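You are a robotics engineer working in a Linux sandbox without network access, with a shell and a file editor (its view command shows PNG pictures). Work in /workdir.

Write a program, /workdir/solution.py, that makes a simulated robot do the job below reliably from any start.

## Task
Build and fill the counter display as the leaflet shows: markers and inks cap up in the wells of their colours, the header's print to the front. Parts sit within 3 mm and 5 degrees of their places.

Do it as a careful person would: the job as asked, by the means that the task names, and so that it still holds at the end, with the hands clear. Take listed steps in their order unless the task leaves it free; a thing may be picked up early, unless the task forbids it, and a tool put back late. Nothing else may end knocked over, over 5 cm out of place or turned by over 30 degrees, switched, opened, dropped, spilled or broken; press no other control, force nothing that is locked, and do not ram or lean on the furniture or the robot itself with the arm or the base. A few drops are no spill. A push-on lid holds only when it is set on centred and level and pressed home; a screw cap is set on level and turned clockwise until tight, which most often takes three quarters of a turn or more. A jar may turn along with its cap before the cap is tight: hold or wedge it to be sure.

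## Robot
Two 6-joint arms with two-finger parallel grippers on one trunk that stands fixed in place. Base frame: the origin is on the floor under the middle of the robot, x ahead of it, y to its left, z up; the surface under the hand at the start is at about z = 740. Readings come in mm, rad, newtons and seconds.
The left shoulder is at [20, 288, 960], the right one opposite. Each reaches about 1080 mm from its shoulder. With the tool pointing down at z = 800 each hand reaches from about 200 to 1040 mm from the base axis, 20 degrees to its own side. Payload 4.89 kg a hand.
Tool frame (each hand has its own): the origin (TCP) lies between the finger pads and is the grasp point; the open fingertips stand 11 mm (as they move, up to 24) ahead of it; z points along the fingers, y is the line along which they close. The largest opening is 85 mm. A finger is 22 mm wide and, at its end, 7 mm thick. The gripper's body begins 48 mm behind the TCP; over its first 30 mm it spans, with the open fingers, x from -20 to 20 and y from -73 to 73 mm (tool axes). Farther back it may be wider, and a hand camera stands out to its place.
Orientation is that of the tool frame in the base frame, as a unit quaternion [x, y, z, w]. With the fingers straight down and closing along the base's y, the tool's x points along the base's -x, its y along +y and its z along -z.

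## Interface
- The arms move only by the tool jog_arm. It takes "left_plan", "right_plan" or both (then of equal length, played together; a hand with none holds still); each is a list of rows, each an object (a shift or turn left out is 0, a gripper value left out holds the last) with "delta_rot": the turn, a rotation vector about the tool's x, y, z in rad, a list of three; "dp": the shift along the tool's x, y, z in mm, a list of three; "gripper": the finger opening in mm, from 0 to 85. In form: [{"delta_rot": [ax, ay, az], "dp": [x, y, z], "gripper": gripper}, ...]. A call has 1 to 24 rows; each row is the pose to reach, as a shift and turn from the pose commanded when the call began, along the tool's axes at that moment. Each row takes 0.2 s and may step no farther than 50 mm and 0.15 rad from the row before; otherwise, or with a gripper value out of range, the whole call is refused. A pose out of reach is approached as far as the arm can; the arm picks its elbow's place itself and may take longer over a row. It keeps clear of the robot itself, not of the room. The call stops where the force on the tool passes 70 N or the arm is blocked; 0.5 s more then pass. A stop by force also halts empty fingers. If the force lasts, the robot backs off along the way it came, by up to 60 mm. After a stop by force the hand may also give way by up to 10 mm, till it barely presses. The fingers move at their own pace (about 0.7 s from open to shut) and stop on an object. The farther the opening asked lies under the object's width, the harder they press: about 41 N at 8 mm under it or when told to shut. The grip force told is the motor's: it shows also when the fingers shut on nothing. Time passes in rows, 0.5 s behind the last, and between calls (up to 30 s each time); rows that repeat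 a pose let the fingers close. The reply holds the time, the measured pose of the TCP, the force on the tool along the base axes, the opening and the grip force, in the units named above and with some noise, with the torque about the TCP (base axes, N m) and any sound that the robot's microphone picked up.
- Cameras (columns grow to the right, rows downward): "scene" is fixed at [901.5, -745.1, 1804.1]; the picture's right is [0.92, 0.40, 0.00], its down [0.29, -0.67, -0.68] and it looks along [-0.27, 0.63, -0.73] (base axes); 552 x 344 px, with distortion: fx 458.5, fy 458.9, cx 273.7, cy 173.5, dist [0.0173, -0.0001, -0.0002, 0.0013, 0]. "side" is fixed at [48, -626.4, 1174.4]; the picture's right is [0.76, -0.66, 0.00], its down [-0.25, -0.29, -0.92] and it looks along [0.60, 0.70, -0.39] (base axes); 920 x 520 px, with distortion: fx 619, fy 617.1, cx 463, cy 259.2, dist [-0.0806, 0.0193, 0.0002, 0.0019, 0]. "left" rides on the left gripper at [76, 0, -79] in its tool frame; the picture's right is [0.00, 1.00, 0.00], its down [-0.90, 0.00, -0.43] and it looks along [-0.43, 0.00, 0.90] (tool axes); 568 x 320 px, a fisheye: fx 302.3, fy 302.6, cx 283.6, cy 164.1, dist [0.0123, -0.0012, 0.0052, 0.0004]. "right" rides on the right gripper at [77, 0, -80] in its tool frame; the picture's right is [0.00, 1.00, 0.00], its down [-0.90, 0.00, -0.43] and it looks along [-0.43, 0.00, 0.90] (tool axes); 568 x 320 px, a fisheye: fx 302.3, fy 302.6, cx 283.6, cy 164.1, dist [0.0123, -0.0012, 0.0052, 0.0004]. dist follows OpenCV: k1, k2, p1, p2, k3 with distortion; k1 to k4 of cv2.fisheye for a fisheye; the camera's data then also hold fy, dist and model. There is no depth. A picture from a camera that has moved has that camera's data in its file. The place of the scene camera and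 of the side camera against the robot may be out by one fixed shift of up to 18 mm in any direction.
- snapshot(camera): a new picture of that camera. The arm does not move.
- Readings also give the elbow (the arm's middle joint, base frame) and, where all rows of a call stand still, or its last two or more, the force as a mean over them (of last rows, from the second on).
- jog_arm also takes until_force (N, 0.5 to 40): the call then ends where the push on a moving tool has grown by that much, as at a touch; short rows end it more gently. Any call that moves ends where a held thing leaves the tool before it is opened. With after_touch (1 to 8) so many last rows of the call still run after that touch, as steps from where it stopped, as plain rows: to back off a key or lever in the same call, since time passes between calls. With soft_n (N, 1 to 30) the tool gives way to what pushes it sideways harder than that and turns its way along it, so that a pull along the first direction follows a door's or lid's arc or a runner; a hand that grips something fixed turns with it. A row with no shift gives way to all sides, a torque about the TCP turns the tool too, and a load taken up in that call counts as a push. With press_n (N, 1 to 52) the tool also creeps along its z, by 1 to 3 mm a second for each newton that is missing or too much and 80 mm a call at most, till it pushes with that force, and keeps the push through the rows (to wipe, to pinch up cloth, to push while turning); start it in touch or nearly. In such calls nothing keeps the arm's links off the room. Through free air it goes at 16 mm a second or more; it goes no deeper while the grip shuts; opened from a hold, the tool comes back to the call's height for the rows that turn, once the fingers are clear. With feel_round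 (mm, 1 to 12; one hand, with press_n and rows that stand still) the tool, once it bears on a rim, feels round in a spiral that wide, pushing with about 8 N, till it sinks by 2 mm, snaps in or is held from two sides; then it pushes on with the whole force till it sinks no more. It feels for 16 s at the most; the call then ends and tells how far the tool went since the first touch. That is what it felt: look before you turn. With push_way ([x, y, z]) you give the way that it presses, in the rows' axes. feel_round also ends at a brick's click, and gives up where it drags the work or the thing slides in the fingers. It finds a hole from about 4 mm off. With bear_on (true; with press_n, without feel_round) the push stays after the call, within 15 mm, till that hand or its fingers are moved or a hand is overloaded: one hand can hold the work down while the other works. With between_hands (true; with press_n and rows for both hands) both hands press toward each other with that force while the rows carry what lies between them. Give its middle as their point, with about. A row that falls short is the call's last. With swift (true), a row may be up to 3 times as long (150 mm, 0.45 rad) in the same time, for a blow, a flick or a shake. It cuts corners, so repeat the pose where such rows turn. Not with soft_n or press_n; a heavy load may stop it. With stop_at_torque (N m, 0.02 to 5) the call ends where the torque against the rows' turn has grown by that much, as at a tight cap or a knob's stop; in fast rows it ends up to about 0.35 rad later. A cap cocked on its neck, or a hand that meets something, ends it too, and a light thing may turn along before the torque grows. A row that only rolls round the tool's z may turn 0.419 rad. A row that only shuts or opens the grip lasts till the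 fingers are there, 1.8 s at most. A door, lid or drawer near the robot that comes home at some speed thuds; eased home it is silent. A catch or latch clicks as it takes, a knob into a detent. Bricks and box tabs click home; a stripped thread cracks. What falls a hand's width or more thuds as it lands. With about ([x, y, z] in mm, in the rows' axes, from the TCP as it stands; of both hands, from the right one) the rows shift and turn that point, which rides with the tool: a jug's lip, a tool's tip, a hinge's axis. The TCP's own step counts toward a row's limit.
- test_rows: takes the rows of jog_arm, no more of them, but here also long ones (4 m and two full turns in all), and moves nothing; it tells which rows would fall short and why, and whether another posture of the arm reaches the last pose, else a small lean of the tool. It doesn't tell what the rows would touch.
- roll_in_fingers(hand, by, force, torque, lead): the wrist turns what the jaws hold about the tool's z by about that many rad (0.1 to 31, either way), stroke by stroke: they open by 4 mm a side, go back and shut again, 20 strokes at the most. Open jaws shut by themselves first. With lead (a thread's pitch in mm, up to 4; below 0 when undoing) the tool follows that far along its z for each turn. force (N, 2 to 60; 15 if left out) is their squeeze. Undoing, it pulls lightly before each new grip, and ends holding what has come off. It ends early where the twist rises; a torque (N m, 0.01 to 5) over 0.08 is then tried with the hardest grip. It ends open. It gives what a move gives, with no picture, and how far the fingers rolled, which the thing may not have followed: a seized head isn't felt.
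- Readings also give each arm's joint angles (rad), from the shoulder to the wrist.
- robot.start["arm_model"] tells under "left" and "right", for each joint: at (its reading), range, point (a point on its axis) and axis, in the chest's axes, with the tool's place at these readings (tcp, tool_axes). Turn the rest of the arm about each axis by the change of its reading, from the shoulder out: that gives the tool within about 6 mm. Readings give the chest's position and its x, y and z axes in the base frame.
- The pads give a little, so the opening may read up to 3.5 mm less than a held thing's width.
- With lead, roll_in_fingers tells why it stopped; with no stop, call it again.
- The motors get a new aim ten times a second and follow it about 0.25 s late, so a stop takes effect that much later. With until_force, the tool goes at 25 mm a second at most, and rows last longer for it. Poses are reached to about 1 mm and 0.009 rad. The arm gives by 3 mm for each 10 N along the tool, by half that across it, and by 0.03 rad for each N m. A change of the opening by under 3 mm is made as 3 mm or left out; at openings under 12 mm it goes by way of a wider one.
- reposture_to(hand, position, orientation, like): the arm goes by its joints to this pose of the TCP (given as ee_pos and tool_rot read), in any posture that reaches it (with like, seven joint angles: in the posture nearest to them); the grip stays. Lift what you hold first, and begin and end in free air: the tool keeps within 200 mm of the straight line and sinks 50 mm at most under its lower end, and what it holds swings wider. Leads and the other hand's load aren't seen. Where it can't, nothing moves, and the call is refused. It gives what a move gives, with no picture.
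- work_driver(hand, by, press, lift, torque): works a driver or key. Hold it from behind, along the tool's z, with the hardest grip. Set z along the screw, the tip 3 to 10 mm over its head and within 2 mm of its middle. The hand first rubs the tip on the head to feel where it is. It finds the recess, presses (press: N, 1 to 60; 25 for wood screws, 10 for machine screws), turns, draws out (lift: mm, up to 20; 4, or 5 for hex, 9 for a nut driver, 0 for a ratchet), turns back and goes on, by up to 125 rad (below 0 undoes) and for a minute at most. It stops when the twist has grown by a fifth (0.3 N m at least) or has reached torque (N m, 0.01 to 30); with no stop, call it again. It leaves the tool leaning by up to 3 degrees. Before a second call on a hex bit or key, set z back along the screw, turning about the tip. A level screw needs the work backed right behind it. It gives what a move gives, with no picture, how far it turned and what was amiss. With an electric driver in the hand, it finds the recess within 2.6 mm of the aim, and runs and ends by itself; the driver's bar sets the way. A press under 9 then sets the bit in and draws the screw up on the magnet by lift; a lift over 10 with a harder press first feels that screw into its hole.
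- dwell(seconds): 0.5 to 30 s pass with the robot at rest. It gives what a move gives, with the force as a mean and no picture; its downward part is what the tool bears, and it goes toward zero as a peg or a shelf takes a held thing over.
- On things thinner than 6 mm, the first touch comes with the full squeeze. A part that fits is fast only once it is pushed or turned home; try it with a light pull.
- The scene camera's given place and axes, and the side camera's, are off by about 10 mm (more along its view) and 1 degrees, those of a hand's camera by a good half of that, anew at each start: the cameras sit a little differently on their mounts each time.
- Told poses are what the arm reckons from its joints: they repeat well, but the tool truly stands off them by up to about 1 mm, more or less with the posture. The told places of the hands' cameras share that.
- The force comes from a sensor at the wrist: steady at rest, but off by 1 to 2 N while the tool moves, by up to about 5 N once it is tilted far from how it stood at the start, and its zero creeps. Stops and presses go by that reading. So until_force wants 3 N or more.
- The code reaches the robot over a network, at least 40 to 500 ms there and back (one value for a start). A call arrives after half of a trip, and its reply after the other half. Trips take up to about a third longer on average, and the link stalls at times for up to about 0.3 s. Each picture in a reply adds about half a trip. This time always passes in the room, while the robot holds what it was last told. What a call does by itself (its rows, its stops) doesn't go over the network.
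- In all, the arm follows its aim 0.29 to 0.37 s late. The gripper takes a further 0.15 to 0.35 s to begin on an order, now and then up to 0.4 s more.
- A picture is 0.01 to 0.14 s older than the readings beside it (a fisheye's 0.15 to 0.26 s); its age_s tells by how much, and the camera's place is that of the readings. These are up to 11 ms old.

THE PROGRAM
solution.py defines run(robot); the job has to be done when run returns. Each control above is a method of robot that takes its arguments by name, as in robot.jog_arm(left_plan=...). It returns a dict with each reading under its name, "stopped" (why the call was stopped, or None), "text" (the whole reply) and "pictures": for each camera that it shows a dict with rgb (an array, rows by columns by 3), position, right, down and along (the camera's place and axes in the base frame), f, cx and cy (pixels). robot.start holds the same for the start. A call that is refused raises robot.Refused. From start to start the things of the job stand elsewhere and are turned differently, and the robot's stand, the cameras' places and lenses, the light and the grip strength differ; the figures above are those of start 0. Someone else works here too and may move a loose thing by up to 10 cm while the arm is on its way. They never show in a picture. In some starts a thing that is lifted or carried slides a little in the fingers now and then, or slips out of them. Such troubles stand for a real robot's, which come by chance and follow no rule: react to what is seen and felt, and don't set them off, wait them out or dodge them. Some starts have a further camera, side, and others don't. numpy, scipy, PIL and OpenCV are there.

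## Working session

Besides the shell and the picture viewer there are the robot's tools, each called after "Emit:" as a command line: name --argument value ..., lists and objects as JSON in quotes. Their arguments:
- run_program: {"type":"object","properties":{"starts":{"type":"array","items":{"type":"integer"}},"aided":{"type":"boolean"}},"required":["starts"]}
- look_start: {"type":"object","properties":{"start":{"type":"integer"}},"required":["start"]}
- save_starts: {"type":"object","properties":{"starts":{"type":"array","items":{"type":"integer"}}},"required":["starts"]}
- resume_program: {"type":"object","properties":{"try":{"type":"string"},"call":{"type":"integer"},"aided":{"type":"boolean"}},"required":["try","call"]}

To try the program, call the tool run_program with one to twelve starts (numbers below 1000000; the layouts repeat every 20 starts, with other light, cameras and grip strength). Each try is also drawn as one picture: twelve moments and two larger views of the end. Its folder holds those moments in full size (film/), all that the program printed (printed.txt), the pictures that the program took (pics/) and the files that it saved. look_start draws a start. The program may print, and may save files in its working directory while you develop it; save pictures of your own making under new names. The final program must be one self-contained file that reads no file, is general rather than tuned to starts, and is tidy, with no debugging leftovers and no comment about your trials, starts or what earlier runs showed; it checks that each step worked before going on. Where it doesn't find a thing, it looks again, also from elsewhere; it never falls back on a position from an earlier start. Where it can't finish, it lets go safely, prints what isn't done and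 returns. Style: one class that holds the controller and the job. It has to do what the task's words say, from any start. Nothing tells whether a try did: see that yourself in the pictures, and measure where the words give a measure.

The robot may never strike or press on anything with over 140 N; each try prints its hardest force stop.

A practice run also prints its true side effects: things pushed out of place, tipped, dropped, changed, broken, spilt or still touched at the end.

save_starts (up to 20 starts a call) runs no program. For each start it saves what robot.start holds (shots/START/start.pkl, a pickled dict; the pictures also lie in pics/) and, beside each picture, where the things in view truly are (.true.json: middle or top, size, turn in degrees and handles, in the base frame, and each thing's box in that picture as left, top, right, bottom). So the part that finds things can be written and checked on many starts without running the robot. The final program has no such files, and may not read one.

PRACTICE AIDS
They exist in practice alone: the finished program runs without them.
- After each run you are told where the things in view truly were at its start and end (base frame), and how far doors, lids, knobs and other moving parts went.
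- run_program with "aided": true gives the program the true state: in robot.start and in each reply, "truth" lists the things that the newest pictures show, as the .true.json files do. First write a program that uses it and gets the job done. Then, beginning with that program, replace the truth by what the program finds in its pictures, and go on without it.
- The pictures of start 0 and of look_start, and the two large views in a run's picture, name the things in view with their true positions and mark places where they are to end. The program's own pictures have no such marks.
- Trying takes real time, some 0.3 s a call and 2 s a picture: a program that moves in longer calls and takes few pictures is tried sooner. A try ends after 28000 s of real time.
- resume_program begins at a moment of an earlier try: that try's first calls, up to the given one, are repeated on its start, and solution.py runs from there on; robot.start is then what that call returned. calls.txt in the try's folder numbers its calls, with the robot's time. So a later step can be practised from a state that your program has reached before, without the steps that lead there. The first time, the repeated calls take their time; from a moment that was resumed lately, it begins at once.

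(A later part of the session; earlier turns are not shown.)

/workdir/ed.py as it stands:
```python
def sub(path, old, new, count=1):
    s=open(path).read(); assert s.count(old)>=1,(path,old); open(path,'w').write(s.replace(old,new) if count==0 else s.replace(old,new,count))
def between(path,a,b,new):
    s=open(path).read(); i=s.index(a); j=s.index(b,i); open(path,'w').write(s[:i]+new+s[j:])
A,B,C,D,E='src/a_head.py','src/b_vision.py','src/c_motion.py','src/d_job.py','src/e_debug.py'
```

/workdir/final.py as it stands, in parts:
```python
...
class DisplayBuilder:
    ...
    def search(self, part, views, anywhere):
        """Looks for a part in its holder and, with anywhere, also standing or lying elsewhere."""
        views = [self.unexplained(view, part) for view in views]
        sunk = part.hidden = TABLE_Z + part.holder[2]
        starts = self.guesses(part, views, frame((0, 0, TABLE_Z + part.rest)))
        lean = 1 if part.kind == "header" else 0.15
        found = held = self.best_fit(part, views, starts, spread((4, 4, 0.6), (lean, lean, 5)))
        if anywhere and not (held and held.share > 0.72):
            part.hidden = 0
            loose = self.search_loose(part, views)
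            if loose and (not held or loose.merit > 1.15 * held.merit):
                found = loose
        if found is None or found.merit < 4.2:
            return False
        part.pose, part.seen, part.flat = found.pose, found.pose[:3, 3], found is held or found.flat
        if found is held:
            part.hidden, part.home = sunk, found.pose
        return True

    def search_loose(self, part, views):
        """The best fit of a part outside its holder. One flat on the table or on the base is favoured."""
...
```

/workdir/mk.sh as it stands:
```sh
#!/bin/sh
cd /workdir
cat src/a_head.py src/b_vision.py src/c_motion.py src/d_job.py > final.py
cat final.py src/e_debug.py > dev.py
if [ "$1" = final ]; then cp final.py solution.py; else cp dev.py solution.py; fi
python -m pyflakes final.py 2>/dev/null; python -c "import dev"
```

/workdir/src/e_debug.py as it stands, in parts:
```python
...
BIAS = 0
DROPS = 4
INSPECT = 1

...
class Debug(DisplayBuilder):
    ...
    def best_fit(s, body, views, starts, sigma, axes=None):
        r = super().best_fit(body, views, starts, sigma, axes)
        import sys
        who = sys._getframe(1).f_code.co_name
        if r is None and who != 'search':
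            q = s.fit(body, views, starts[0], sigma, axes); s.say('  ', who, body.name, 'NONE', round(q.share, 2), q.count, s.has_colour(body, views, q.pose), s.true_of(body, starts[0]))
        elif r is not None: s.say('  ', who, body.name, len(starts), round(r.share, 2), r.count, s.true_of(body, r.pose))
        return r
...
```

Emit:
run_program --starts '[116,119,129,131,133,138,122,107]' --aided true

```text
start 116: the program ran to its end; ended at 465 s after 252 calls; force stops 0; side effects: none; picture: runs/017_start116/film.png
truly, at the start (base frame, mm): white display base middle [544.0, 8.0, 752.0], turned 75.0 degrees; teal side cheek middle [520.0, 345.0, 783.0], turned -90.0 degrees; teal side cheek middle [520.0, 255.0, 783.0], turned -90.0 degrees; printed header board middle [568.0, 300.0, 844.0], turned -90.0 degrees; teal marker bridge middle [380.0, 305.0, 759.0], turned -90.0 degrees; black refill marker middle [563.0, -290.0, 811.0], turned -90.0 degrees; blue refill marker middle [508.0, -345.0, 811.0], turned -90.0 degrees; green refill marker middle [508.0, -235.0, 811.0], turned -90.0 degrees; orange refill marker middle [563.0, -345.0, 811.0], turned -90.0 degrees; red refill marker middle [563.0, -235.0, 811.0], turned -90.0 degrees; purple refill marker middle [508.0, -290.0, 811.0], turned -90.0 degrees; black ink refill middle [356.0, -344.0, 777.0], turned -120.0 degrees; blue ink refill middle [416.0, -240.0, 777.0], turned -120.0 degrees; red ink refill middle [386.0, -292.0, 777.0], turned -120.0 degrees; leaflet middle [779.0, -41.0, 873.0], turned -94.0 degrees; ink bottle tray middle [386.0, -292.0, 746.0], turned -120.0 degrees
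truly, at the end (base frame, mm): white display base middle [544.0, 8.0, 752.0], turned 75.0 degrees; teal side cheek middle [562.0, 121.0, 785.0], turned -14.0 degrees; teal side cheek middle [506.0, -100.0, 785.0], turned 165.0 degrees; printed header board middle [568.0, 300.0, 844.0], turned -90.0 degrees; teal marker bridge middle [434.0, 240.0, 752.0], turned -110.0 degrees; black refill marker middle [563.0, -290.0, 811.0], turned -90.0 degrees; blue refill marker middle [508.0, -345.0, 811.0], turned -90.0 degrees; green refill marker middle [508.0, -235.0, 811.0], turned -90.0 degrees; orange refill marker middle [563.0, -345.0, 811.0], turned -90.0 degrees; red refill marker middle [563.0, -235.0, 811.0], turned -90.0 degrees; purple refill marker middle [508.0, -290.0, 811.0], turned -90.0 degrees; black ink refill middle [356.0, -344.0, 777.0], turned -120.0 degrees; blue ink refill middle [416.0, -240.0, 777.0], turned -120.0 degrees; red ink refill middle [386.0, -292.0, 777.0], turned -120.0 degrees; ink bottle tray middle [386.0, -292.0, 746.0], turned -120.0 degrees
first cheek tries 2 slid6 slid7
DROP bridge mid ([434.0, 240.0, 752.0], 22)
bridge: it slipped out of the fingers
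bridge: there is no room to take it
bridge: there is no room to take it
bridge: there is no room to take it
bridge: there is no room to take it
bridge: there is no room to take it
Stopped: the bridge could not be put in
Not done: bridge, black marker, blue marker, green marker, orange marker, red marker, purple marker, black ink, blue ink, red ink, header

start 119: the program ran to its end; ended at 300 s after 188 calls; force stops 0; side effects: none; picture: runs/017_start119/film.png
truly, at the start (base frame, mm): white display base middle [378.0, -47.0, 752.0], turned 52.0 degrees; teal side cheek middle [470.0, 295.0, 783.0], turned -90.0 degrees; teal side cheek middle [470.0, 205.0, 783.0], turned -90.0 degrees; printed header board middle [518.0, 250.0, 844.0], turned -90.0 degrees; teal marker bridge middle [330.0, 255.0, 759.0], turned -90.0 degrees; black refill marker middle [513.0, -340.0, 811.0], turned -90.0 degrees; blue refill marker middle [458.0, -395.0, 811.0], turned -90.0 degrees; green refill marker middle [458.0, -285.0, 811.0], turned -90.0 degrees; orange refill marker middle [513.0, -395.0, 811.0], turned -90.0 degrees; red refill marker middle [513.0, -285.0, 811.0], turned -90.0 degrees; purple refill marker middle [458.0, -340.0, 811.0], turned -90.0 degrees; black ink refill middle [337.0, -429.0, 777.0], turned -104.0 degrees; blue ink refill middle [366.0, -313.0, 777.0], turned -104.0 degrees; red ink refill middle [352.0, -371.0, 777.0], turned -104.0 degrees; leaflet middle [704.0, -114.0, 873.0], turned -75.0 degrees; ink bottle tray middle [352.0, -371.0, 746.0], turned -104.0 degrees
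truly, at the end (base frame, mm): white display base middle [378.0, -47.0, 752.0], turned 52.0 degrees; teal side cheek middle [470.0, 295.0, 783.0], turned -90.0 degrees; teal side cheek middle [200.0, -76.0, 743.0], turned 160.0 degrees; printed header board middle [518.0, 250.0, 844.0], turned -90.0 degrees; teal marker bridge middle [330.0, 255.0, 759.0], turned -90.0 degrees; black refill marker middle [513.0, -340.0, 811.0], turned -90.0 degrees; blue refill marker middle [458.0, -395.0, 811.0], turned -90.0 degrees; green refill marker middle [458.0, -285.0, 811.0], turned -90.0 degrees; orange refill marker middle [513.0, -395.0, 811.0], turned -90.0 degrees; red refill marker middle [513.0, -285.0, 811.0], turned -90.0 degrees; purple refill marker middle [458.0, -340.0, 811.0], turned -90.0 degrees; black ink refill middle [337.0, -429.0, 777.0], turned -104.0 degrees; blue ink refill middle [366.0, -313.0, 777.0], turned -104.0 degrees; red ink refill middle [352.0, -371.0, 777.0], turned -104.0 degrees; ink bottle tray middle [352.0, -371.0, 746.0], turned -104.0 degrees
DROP first cheek mid ([200.0, -76.0, 743.0], 90)
first cheek: it slipped out of the fingers
first cheek: there is no room to take it
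first cheek: there is no room to take it
first cheek: there is no room to take it
first cheek: there is no room to take it
first cheek: there is no room to take it
Stopped: the first cheek could not be put in
Not done: first cheek, second cheek, bridge, black marker, blue marker, green marker, orange marker, red marker, purple marker, black ink, blue ink, red ink, header

start 129: the program ran to its end; ended at 4252 s after 1363 calls; force stops 0; side effects: none; picture: runs/017_start129/film.png
truly, at the start (base frame, mm): white display base middle [425.0, 29.0, 752.0], turned 75.0 degrees; teal side cheek middle [520.0, 395.0, 783.0], turned -90.0 degrees; teal side cheek middle [520.0, 305.0, 783.0], turned -90.0 degrees; printed header board middle [568.0, 350.0, 844.0], turned -90.0 degrees; teal marker bridge middle [380.0, 355.0, 759.0], turned -90.0 degrees; black refill marker middle [562.0, -240.0, 811.0], turned -90.0 degrees; blue refill marker middle [507.0, -295.0, 811.0], turned -90.0 degrees; green refill marker middle [507.0, -185.0, 811.0], turned -90.0 degrees; orange refill marker middle [562.0, -295.0, 811.0], turned -90.0 degrees; red refill marker middle [562.0, -185.0, 811.0], turned -90.0 degrees; purple refill marker middle [507.0, -240.0, 811.0], turned -90.0 degrees; black ink refill middle [407.0, -325.0, 777.0], turned -67.0 degrees; blue ink refill middle [361.0, -214.0, 777.0], turned -67.0 degrees; red ink refill middle [384.0, -269.0, 777.0], turned -67.0 degrees; leaflet middle [767.0, -38.0, 873.0], turned -92.0 degrees; ink bottle tray middle [384.0, -269.0, 746.0], turned -67.0 degrees
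truly, at the end (base frame, mm): white display base middle [424.0, 27.0, 752.0], turned 75.0 degrees; teal side cheek middle [444.0, 140.0, 785.0], turned 165.0 degrees; teal side cheek middle [385.0, -80.0, 785.0], turned 165.0 degrees; printed header board middle [368.0, 42.0, 846.0], turned 75.0 degrees; teal marker bridge middle [414.0, 30.0, 815.0], turned 75.0 degrees; black refill marker middle [391.0, -53.0, 813.0], turned -98.0 degrees; blue refill marker middle [401.0, -19.0, 813.0], turned 16.0 degrees; green refill marker middle [410.0, 13.0, 813.0], turned -75.0 degrees; orange refill marker middle [417.0, 46.0, 813.0], turned -30.0 degrees; red refill marker middle [426.0, 79.0, 813.0], turned -26.0 degrees; purple refill marker middle [435.0, 111.0, 813.0], turned -5.0 degrees; black ink refill middle [532.0, -85.0, 755.0], turned -80.0 degrees; blue ink refill middle [462.0, 17.0, 779.0], turned 84.0 degrees; red ink refill middle [477.0, 75.0, 779.0], turned 92.0 degrees; ink bottle tray middle [384.0, -269.0, 746.0], turned -67.0 degrees
DROP bridge mid ([394.0, 197.0, 743.0], 0)
bridge: it slipped out of the fingers
blue marker tries 1 push2
DROP red marker mid ([503.0, -70.0, 808.0], 0)
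red marker: it slipped out of the fingers
DROP purple marker mid ([487.0, -142.0, 808.0], 0)
purple marker: it slipped out of the fingers
DROP black ink mid ([600.0, -91.0, 755.0], 90)
black ink: it slipped out of the fingers
black ink: the black ink is not to be seen
black ink: the black ink is not to be seen
black ink: the other hand can't take it over
black ink: it slipped out of the fingers
black ink: the other hand can't take it over
GAVE UP black ink
header tries 1 slid3 lean0.7
Not done: black ink

start 131: the program crashed; ended at 308 s after 168 calls; force stops 0; side effects: none; picture: runs/017_start131/film.png
truly, at the start (base frame, mm): white display base middle [589.0, 18.0, 752.0], turned -86.0 degrees; teal side cheek middle [620.0, 345.0, 783.0], turned -90.0 degrees; teal side cheek middle [620.0, 255.0, 783.0], turned -90.0 degrees; printed header board middle [668.0, 300.0, 844.0], turned -90.0 degrees; teal marker bridge middle [480.0, 305.0, 759.0], turned -90.0 degrees; black refill marker middle [663.0, -290.0, 811.0], turned -90.0 degrees; blue refill marker middle [608.0, -345.0, 811.0], turned -90.0 degrees; green refill marker middle [608.0, -235.0, 811.0], turned -90.0 degrees; orange refill marker middle [663.0, -345.0, 811.0], turned -90.0 degrees; red refill marker middle [663.0, -235.0, 811.0], turned -90.0 degrees; purple refill marker middle [608.0, -290.0, 811.0], turned -90.0 degrees; black ink refill middle [481.0, -310.0, 777.0], turned -80.0 degrees; blue ink refill middle [461.0, -192.0, 777.0], turned -80.0 degrees; red ink refill middle [471.0, -251.0, 777.0], turned -80.0 degrees; leaflet middle [851.0, 57.0, 873.0], turned -78.0 degrees; ink bottle tray middle [471.0, -251.0, 746.0], turned -80.0 degrees
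truly, at the end (base frame, mm): white display base middle [589.0, 18.0, 752.0], turned -86.0 degrees; teal side cheek middle [592.0, 133.0, 785.0], turned -176.0 degrees; teal side cheek middle [-25.0, -190.0, 49.0], turned 56.0 degrees; printed header board middle [668.0, 300.0, 844.0], turned -90.0 degrees; teal marker bridge middle [480.0, 305.0, 759.0], turned -90.0 degrees; black refill marker middle [663.0, -290.0, 811.0], turned -90.0 degrees; blue refill marker middle [608.0, -345.0, 811.0], turned -90.0 degrees; green refill marker middle [608.0, -235.0, 811.0], turned -90.0 degrees; orange refill marker middle [663.0, -345.0, 811.0], turned -90.0 degrees; red refill marker middle [663.0, -235.0, 811.0], turned -90.0 degrees; purple refill marker middle [608.0, -290.0, 811.0], turned -90.0 degrees; black ink refill middle [481.0, -310.0, 777.0], turned -80.0 degrees; blue ink refill middle [461.0, -192.0, 777.0], turned -80.0 degrees; red ink refill middle [471.0, -251.0, 777.0], turned -80.0 degrees; leaflet middle [851.0, 57.0, 873.0], turned -78.0 degrees; ink bottle tray middle [471.0, -251.0, 746.0], turned -80.0 degrees
first cheek tries 1 push3
DROP second cheek mid ([592.0, 133.0, 785.0], 0)
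second cheek: it slipped out of the fingers
Traceback (most recent call last):
  File "solution.py", line 1472, in run
    try: d.build()
         ~~~~~~~^^
  File "solution.py", line 1346, in build
    self.install(part)
    ~~~~~~~~~~~~^^^^^^
  File "solution.py", line 1441, in install
    try: super().install(part)
         ~~~~~~~~~~~~~~~^^^^^^
  File "solution.py", line 1324, in install
    self.find(part, anywhere=True)
    ~~~~~~~~~^^^^^^^^^^^^^^^^^^^^^
  File "solution.py", line 909, in find
    if count > 1 and self.search(part, self.wide_views, anywhere or count > 2):
                     ~~~~~~~~~~~^^^^^^^^^^^^^^^^^^^^^^^^^^^^^^^^^^^^^^^^^^^^^^
  File "solution.py", line 553, in search
    loose = self.search_loose(part, views)
  File "solution.py", line 570, in search_loose
    found = self.best_fit(part, views, starts, sigma)
  File "solution.py", line 1403, in best_fit
    q = s.fit(body, views, starts[0], sigma, axes); s.say('  ', who, body.name, 'NONE', round(q.share, 2), q.count, s.has_colour(body, views, q.pose), s.true_of(body, starts[0]))
                           ~~~~~~^^^
IndexError: list index out of range

start 133: the program ran to its end; ended at 557 s after 204 calls; force stops 0; side effects: none; picture: runs/017_start133/film.png
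truly, at the start (base frame, mm): white display base middle [528.0, -33.0, 752.0], turned -5.0 degrees; teal side cheek middle [620.0, 395.0, 783.0], turned -90.0 degrees; teal side cheek middle [620.0, 305.0, 783.0], turned -90.0 degrees; printed header board middle [668.0, 350.0, 844.0], turned -90.0 degrees; teal marker bridge middle [480.0, 355.0, 759.0], turned -90.0 degrees; black refill marker middle [662.0, -240.0, 811.0], turned -90.0 degrees; blue refill marker middle [607.0, -295.0, 811.0], turned -90.0 degrees; green refill marker middle [607.0, -185.0, 811.0], turned -90.0 degrees; orange refill marker middle [662.0, -295.0, 811.0], turned -90.0 degrees; red refill marker middle [662.0, -185.0, 811.0], turned -90.0 degrees; purple refill marker middle [607.0, -240.0, 811.0], turned -90.0 degrees; black ink refill middle [527.0, -328.0, 777.0], turned -75.0 degrees; blue ink refill middle [495.0, -212.0, 777.0], turned -75.0 degrees; red ink refill middle [511.0, -270.0, 777.0], turned -75.0 degrees; ink bottle tray middle [511.0, -270.0, 746.0], turned -75.0 degrees; leaflet middle [806.0, 136.0, 873.0], turned -87.0 degrees
truly, at the end (base frame, mm): white display base middle [528.0, -33.0, 752.0], turned -5.0 degrees; teal side cheek middle [614.0, -129.0, 790.0], turned 90.0 degrees; teal side cheek middle [416.0, -13.0, 785.0], turned -95.0 degrees; printed header board middle [668.0, 350.0, 844.0], turned -90.0 degrees; teal marker bridge middle [480.0, 355.0, 759.0], turned -90.0 degrees; black refill marker middle [662.0, -240.0, 811.0], turned -90.0 degrees; blue refill marker middle [607.0, -295.0, 811.0], turned -90.0 degrees; green refill marker middle [607.0, -185.0, 811.0], turned -90.0 degrees; orange refill marker middle [662.0, -295.0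, 811.0], turned -90.0 degrees; red refill marker middle [662.0, -185.0, 811.0], turned -90.0 degrees; purple refill marker middle [607.0, -240.0, 811.0], turned -90.0 degrees; black ink refill middle [527.0, -328.0, 777.0], turned -75.0 degrees; blue ink refill middle [495.0, -212.0, 777.0], turned -75.0 degrees; red ink refill middle [511.0, -270.0, 777.0], turned -75.0 degrees; ink bottle tray middle [511.0, -270.0, 746.0], turned -75.0 degrees
DROP second cheek mid ([614.0, -129.0, 790.0], 112)
second cheek: it slipped out of the fingers
second cheek: there is no room to take it
second cheek: there is no room to take it
second cheek: there is no room to take it
second cheek: there is no room to take it
second cheek: there is no room to take it
Stopped: the second cheek could not be put in
Not done: second cheek, bridge, black marker, blue marker, green marker, orange marker, red marker, purple marker, black ink, blue ink, red ink, header

start 138: the program crashed; ended at 160 s after 113 calls; force stops 0; side effects: none; picture: runs/017_start138/film.png
truly, at the start (base frame, mm): white display base middle [452.0, 64.0, 752.0], turned -18.0 degrees; teal side cheek middle [470.0, 395.0, 783.0], turned -90.0 degrees; teal side cheek middle [470.0, 305.0, 783.0], turned -90.0 degrees; printed header board middle [518.0, 350.0, 844.0], turned -90.0 degrees; teal marker bridge middle [330.0, 355.0, 759.0], turned -90.0 degrees; black refill marker middle [512.0, -240.0, 811.0], turned -90.0 degrees; blue refill marker middle [457.0, -295.0, 811.0], turned -90.0 degrees; green refill marker middle [457.0, -185.0, 811.0], turned -90.0 degrees; orange refill marker middle [512.0, -295.0, 811.0], turned -90.0 degrees; red refill marker middle [512.0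, -185.0, 811.0], turned -90.0 degrees; purple refill marker middle [457.0, -240.0, 811.0], turned -90.0 degrees; black ink refill middle [375.0, -221.0, 777.0], turned -64.0 degrees; blue ink refill middle [322.0, -113.0, 777.0], turned -64.0 degrees; red ink refill middle [348.0, -167.0, 777.0], turned -64.0 degrees; leaflet middle [732.0, -7.0, 873.0], turned -92.0 degrees; ink bottle tray middle [348.0, -167.0, 746.0], turned -64.0 degrees
truly, at the end (base frame, mm): white display base middle [452.0, 64.0, 752.0], turned -18.0 degrees; teal side cheek middle [470.0, 395.0, 783.0], turned -90.0 degrees; teal side cheek middle [381.0, 86.0, 789.0], turned 166.0 degrees; printed header board middle [518.0, 350.0, 844.0], turned -90.0 degrees; teal marker bridge middle [330.0, 355.0, 759.0], turned -90.0 degrees; black refill marker middle [512.0, -240.0, 811.0], turned -90.0 degrees; blue refill marker middle [457.0, -295.0, 811.0], turned -90.0 degrees; green refill marker middle [457.0, -185.0, 811.0], turned -90.0 degrees; orange refill marker middle [512.0, -295.0, 811.0], turned -90.0 degrees; red refill marker middle [512.0, -185.0, 811.0], turned -90.0 degrees; purple refill marker middle [457.0, -240.0, 811.0], turned -90.0 degrees; black ink refill middle [375.0, -221.0, 777.0], turned -64.0 degrees; blue ink refill middle [322.0, -113.0, 777.0], turned -64.0 degrees; red ink refill middle [348.0, -167.0, 777.0], turned -64.0 degrees; ink bottle tray middle [348.0, -167.0, 746.0], turned -64.0 degrees
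DROP first cheek mid ([381.0, 86.0, 789.0], 90)
first cheek: it slipped out of the fingers
Traceback (most recent call last):
  File "solution.py", line 1472, in run
    try: d.build()
         ~~~~~~~^^
  File "solution.py", line 1346, in build
    self.install(part)
    ~~~~~~~~~~~~^^^^^^
  File "solution.py", line 1441, in install
    try: super().install(part)
         ~~~~~~~~~~~~~~~^^^^^^
  File "solution.py", line 1324, in install
    self.find(part, anywhere=True)
    ~~~~~~~~~^^^^^^^^^^^^^^^^^^^^^
  File "solution.py", line 909, in find
    if count > 1 and self.search(part, self.wide_views, anywhere or count > 2):
                     ~~~~~~~~~~~^^^^^^^^^^^^^^^^^^^^^^^^^^^^^^^^^^^^^^^^^^^^^^
  File "solution.py", line 553, in search
    loose = self.search_loose(part, views)
  File "solution.py", line 570, in search_loose
    found = self.best_fit(part, views, starts, sigma)
  File "solution.py", line 1403, in best_fit
    q = s.fit(body, views, starts[0], sigma, axes); s.say('  ', who, body.name, 'NONE', round(q.share, 2), q.count, s.has_colour(body, views, q.pose), s.true_of(body, starts[0]))
                           ~~~~~~^^^
IndexError: list index out of range

start 122: the program ran to its end; ended at 643 s after 311 calls; force stops 0; side effects: none; picture: runs/017_start122/film.png
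truly, at the start (base frame, mm): white display base middle [526.0, -80.0, 752.0], turned 127.0 degrees; teal side cheek middle [620.0, 295.0, 783.0], turned -90.0 degrees; teal side cheek middle [620.0, 205.0, 783.0], turned -90.0 degrees; printed header board middle [668.0, 250.0, 844.0], turned -90.0 degrees; teal marker bridge middle [480.0, 255.0, 759.0], turned -90.0 degrees; black refill marker middle [663.0, -340.0, 811.0], turned -90.0 degrees; blue refill marker middle [608.0, -395.0, 811.0], turned -90.0 degrees; green refill marker middle [608.0, -285.0, 811.0], turned -90.0 degrees; orange refill marker middle [663.0, -395.0, 811.0], turned -90.0 degrees; red refill marker middle [663.0, -285.0, 811.0], turned -90.0 degrees; purple refill marker middle [608.0, -340.0, 811.0], turned -90.0 degrees; black ink refill middle [495.0, -457.0, 777.0], turned -87.0 degrees; blue ink refill middle [490.0, -337.0, 777.0], turned -87.0 degrees; red ink refill middle [493.0, -397.0, 777.0], turned -87.0 degrees; ink bottle tray middle [493.0, -397.0, 746.0], turned -87.0 degrees; leaflet middle [873.0, 15.0, 873.0], turned -94.0 degrees
truly, at the end (base frame, mm): white display base middle [526.0, -81.0, 752.0], turned 127.0 degrees; teal side cheek middle [586.0, -178.0, 785.0], turned -143.0 degrees; teal side cheek middle [591.0, 369.0, 743.0], turned -50.0 degrees; printed header board middle [668.0, 250.0, 844.0], turned -90.0 degrees; teal marker bridge middle [480.0, 255.0, 759.0], turned -90.0 degrees; black refill marker middle [663.0, -340.0, 811.0], turned -90.0 degrees; blue refill marker middle [608.0, -395.0, 811.0], turned -90.0 degrees; green refill marker middle [608.0, -285.0, 811.0], turned -90.0 degrees; orange refill marker middle [663.0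, -395.0, 811.0], turned -90.0 degrees; red refill marker middle [663.0, -285.0, 811.0], turned -90.0 degrees; purple refill marker middle [608.0, -340.0, 811.0], turned -90.0 degrees; black ink refill middle [495.0, -457.0, 777.0], turned -87.0 degrees; blue ink refill middle [490.0, -337.0, 777.0], turned -87.0 degrees; red ink refill middle [493.0, -397.0, 777.0], turned -87.0 degrees; ink bottle tray middle [493.0, -397.0, 746.0], turned -87.0 degrees
DROP second cheek mid ([586.0, -178.0, 785.0], 0)
second cheek: it slipped out of the fingers
second cheek: the fingers met something
second cheek: the other hand can't take it over
second cheek: the fingers met something
second cheek: the fingers met something
second cheek: the fingers met something
Stopped: the second cheek could not be put in
Not done: second cheek, bridge, black marker, blue marker, green marker, orange marker, red marker, purple marker, black ink, blue ink, red ink, header

start 107: the program ran to its end; ended at 3475 s after 1279 calls; force stops 0; side effects: none; picture: runs/017_start107/film.png
truly, at the start (base frame, mm): white display base middle [508.0, -111.0, 752.0], turned -162.0 degrees; teal side cheek middle [620.0, 295.0, 783.0], turned -90.0 degrees; teal side cheek middle [620.0, 205.0, 783.0], turned -90.0 degrees; printed header board middle [668.0, 250.0, 844.0], turned -90.0 degrees; teal marker bridge middle [480.0, 255.0, 759.0], turned -90.0 degrees; black refill marker middle [662.0, -340.0, 811.0], turned -90.0 degrees; blue refill marker middle [607.0, -395.0, 811.0], turned -90.0 degrees; green refill marker middle [607.0, -285.0, 811.0], turned -90.0 degrees; orange refill marker middle [662.0, -395.0, 811.0], turned -90.0 degrees; red refill marker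 middle [662.0, -285.0, 811.0], turned -90.0 degrees; purple refill marker middle [607.0, -340.0, 811.0], turned -90.0 degrees; black ink refill middle [449.0, -401.0, 777.0], turned -98.0 degrees; blue ink refill middle [465.0, -282.0, 777.0], turned -98.0 degrees; red ink refill middle [457.0, -341.0, 777.0], turned -98.0 degrees; ink bottle tray middle [457.0, -341.0, 746.0], turned -98.0 degrees; leaflet middle [819.0, -157.0, 873.0], turned -87.0 degrees
truly, at the end (base frame, mm): white display base middle [508.0, -111.0, 752.0], turned -162.0 degrees; teal side cheek middle [619.0, -85.0, 785.0], turned -72.0 degrees; teal side cheek middle [403.0, -156.0, 785.0], turned -72.0 degrees; printed header board middle [526.0, -166.0, 846.0], turned -162.0 degrees; teal marker bridge middle [511.0, -120.0, 815.0], turned 19.0 degrees; black refill marker middle [698.0, -193.0, 749.0], turned -13.0 degrees; blue refill marker middle [559.0, -105.0, 813.0], turned -27.0 degrees; green refill marker middle [528.0, -115.0, 813.0], turned -100.0 degrees; orange refill marker middle [494.0, -127.0, 813.0], turned -56.0 degrees; red refill marker middle [462.0, -138.0, 813.0], turned -72.0 degrees; purple refill marker middle [430.0, -148.0, 813.0], turned -73.0 degrees; black ink refill middle [631.0, -244.0, 755.0], turned -90.0 degrees; blue ink refill middle [495.0, -73.0, 779.0], turned -160.0 degrees; red ink refill middle [438.0, -92.0, 779.0], turned -159.0 degrees; ink bottle tray middle [457.0, -342.0, 746.0], turned -98.0 degrees
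DROP bridge mid ([494.0, 30.0, 758.0], 8)
bridge: it slipped out of the fingers
bridge: the fingers did not close on it
bridge: the fingers did not close on it
bridge: the fingers did not close on it
DROP black marker mid ([698.0, -193.0, 749.0], 90)
black marker: it slipped out of the fingers
black marker: it is not where it was
black marker: it is not where it was
black marker: it is not where it was
black marker: it is not where it was
black marker: there is no room to take it
GAVE UP black marker
DROP green marker mid ([568.0, -203.0, 808.0], 0)
green marker: it slipped out of the fingers
green marker: it does not show in its place
DROP black ink mid ([631.0, -244.0, 755.0], 90)
black ink: it slipped out of the fingers
black ink: there is no room to take it
black ink: there is no room to take it
black ink: there is no room to take it
black ink: there is no room to take it
black ink: there is no room to take it
GAVE UP black ink
header tries 1 lean2.0 lean-1.3 lean0.9
Not done: black marker, black ink
```

```bash
cd /workdir && cat > probes.py <<'E'
import glob,sys,re,collections
R=collections.defaultdict(list)
for p in sorted(glob.glob(f'runs/{sys.argv[1]}*/trace.txt')):
    L=open(p).read().split('\n'); cur=None
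    for l in L:
        w=l.split('] ',1)[-1].split()
        if not w: continue
        if w[0]=='PROBE': cur=(' '.join(w[2:]),w[1]); sh=None
        elif cur and w[0]=='confirm' and sh is None:
            r=l.split(cur[0])[1].split(); sh=('N'+r[1]) if r[0]=='NONE' else r[1]
        elif w[0]=='PROBED': R[cur].append(f"{sh}{'+' if w[-1]=='True' else '-'}"); cur=None
for k in sorted(R): print(k,*R[k])
E
python probes.py 017; grep -n -A14 "green marker" runs/017_start107/trace.txt | sed -n '/INSTALL green/,/DONE green/p' | grep -v base | cut -c1-130 | tail -32
```

```text
('black ink', 'empty') N0.0- N0.0-
('black marker', 'empty') N0.0- N0.0-
('black marker', 'full') 0.85+
('blue ink', 'empty') N0.0- N0.0-
('blue ink', 'full') 0.85+ 0.87+
('blue marker', 'empty') N0.0- N0.0-
('blue marker', 'full') 0.55+ 0.81+
('bridge', 'empty') N0.0- N0.0- N0.0-
('bridge', 'full') 0.85+ 0.8+
('first cheek', 'empty') N0.0- N0.0- N0.0- N0.0- N0.0- N0.0- N0.0- N0.0-
('first cheek', 'full') 0.95+ 0.97+ 0.92+ 0.95+ 0.91+ 0.94+
('header', 'empty') N0.39- N0.0-
('header', 'full') N0.0- 0.64+
('purple marker', 'empty') N0.21- N0.0-
('purple marker', 'full') 0.83+ 0.89+
394-[487 878s]   grasp right [ 607. -285.  860.   45.   -0.   -0.]
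395:[489 882s]    follow green marker 1 0.87 55 err [-0.3 -0.1  0.5] tilt 0.0/0
396:[495 890s]    follow green marker 1 0.86 104 err [-0.7  0.7  0.4] tilt 0.0/0
397:[501 898s]    follow green marker 1 0.84 140 err [-0.8  0.8  0.3] tilt 0.1/0
398-[503 900s]   push [0.3 0.6 0.1]
399:[505 903s]    measure_grip green marker 1 0.74 101 err [-1.   0.9 -0.4] tilt 0.6/1
400:[505 903s]    measure_grip green marker 11 0.78 104 err [-0.8  1.  -0.8] tilt 0.6/1
401-[505 903s]    slide 0.1 [  0.3   0.7 116.5] y 1.32
402-[508 907s] DROP mid [ 568. -202. 1031.]
403-[511 913s] CLEAR
404:[524 926s]    search green marker 3 0.79 78 err [-1.8  0.1  3. ] tilt 0.0/0
405-[526 926s]   grasp right [ 566. -203.  860.   15.   -0.    0.]
406:[530 932s]    follow green marker 1 0.91 32 err [-1.8 -0.7  3. ] tilt 0.0/0
407:[534 942s]    follow green marker 1 0.65 79 err [-2.3 -0.4  2.8] tilt 0.1/0
408:[540 950s]    follow green marker 1 0.63 105 err [-2.6 -0.7  2.5] tilt 0.1/0
409-[542 952s]   push [ 0.2 -0.1 -0.1]
410:[544 955s]    measure_grip green marker 1 0.7 75 err [-2.2 -0.3  2.1] tilt 0.4/1
411:[544 955s]    measure_grip green marker 11 0.71 79 err [-2.  -0.2  1.7] tilt 0.4/1
412-[544 955s]    slide 0.7 [ -0.3   0.5 117.1] y 0.15
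414:[548 960s]    measure_grip green marker 1 0.69 74 err [-2.6 -0.6  2.6] tilt 0.1/1
415:[548 960s]    measure_grip green marker 11 0.68 73 err [-2.7 -0.6  2.6] tilt 0.1/1
416-[548 960s]    slide 0.6 [ -0.1   0.7 117. ] y 0.39
418:[552 968s]    measure_grip green marker 1 0.69 74 err [-3.  -0.5  2.9] tilt 0.4/1
419:[552 968s]    measure_grip green marker 11 0.71 76 err [-2.8 -0.3  2.5] tilt 0.4/1
420-[552 968s]    slide -0.1 [ -0.1   0.8 116.3] y 0.46
421-[559 986s]   touch [ 0.2 -0.4  9.5] [0.7, 0.0, 0.5] 
423:[565 990s]    confirm green marker 1 0.5 122 err [ 0.7 -0.4 -0.6] tilt 1.0/0
424:[565 990s]    confirm green marker 2 0.52 127 err [-1.7 -1.2  6.2] tilt 2.9/0
425-[565 990s] CLEAR
428:[578 1010s]    confirm green marker 1 0.87 168 err [ 0.   0.4 -2.1] tilt 0.3/0
429:[578 1010s]    confirm green marker 2 0.62 117 err [-1.1 -0.2  4.8] tilt 2.9/0
430:[578 1010s] DONE green marker 1 [-0.5 -0.  -1. ] [-0.228 -0.228]
```

```bash
cd /workdir && python - <<'E'
from ed import *
between(B,'        if anywhere and not (held and held.share > 0.72):','        if found is None or found.merit','''        at_home = held and (part.home is None or np.linalg.norm((held.pose - part.home)[:3, 3]) < 10)
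        if anywhere and not (at_home and held.share > 0.72):
            part.hidden = 0
            loose = self.search_loose(part, views)
            if loose and (not held or loose.merit > (1.15 if at_home else 1) * held.merit):
                found = loose
''')
sub(E,"if r is None and who != 'search':","if r is None and not who.startswith('search'):")
sub(E,'DROPS = 4\nINSPECT = 1','DROPS = 0\nINSPECT = 0')
E
./mk.sh
cat > check.py <<'E'
"""check.py RUNPREFIX...: verdicts from the true end state."""
import glob,sys,os
for pre in sys.argv[1:]:
    for r in sorted(glob.glob(f'runs/{pre}*')): print(r, os.listdir(r))
E
python check.py 017_start107
```

```text
runs/017_start107 ['film', 'calls.txt', 'solution.py', 'trace.txt', 'printed.txt', 'pics', 'log.pkl', 'film.png']
```

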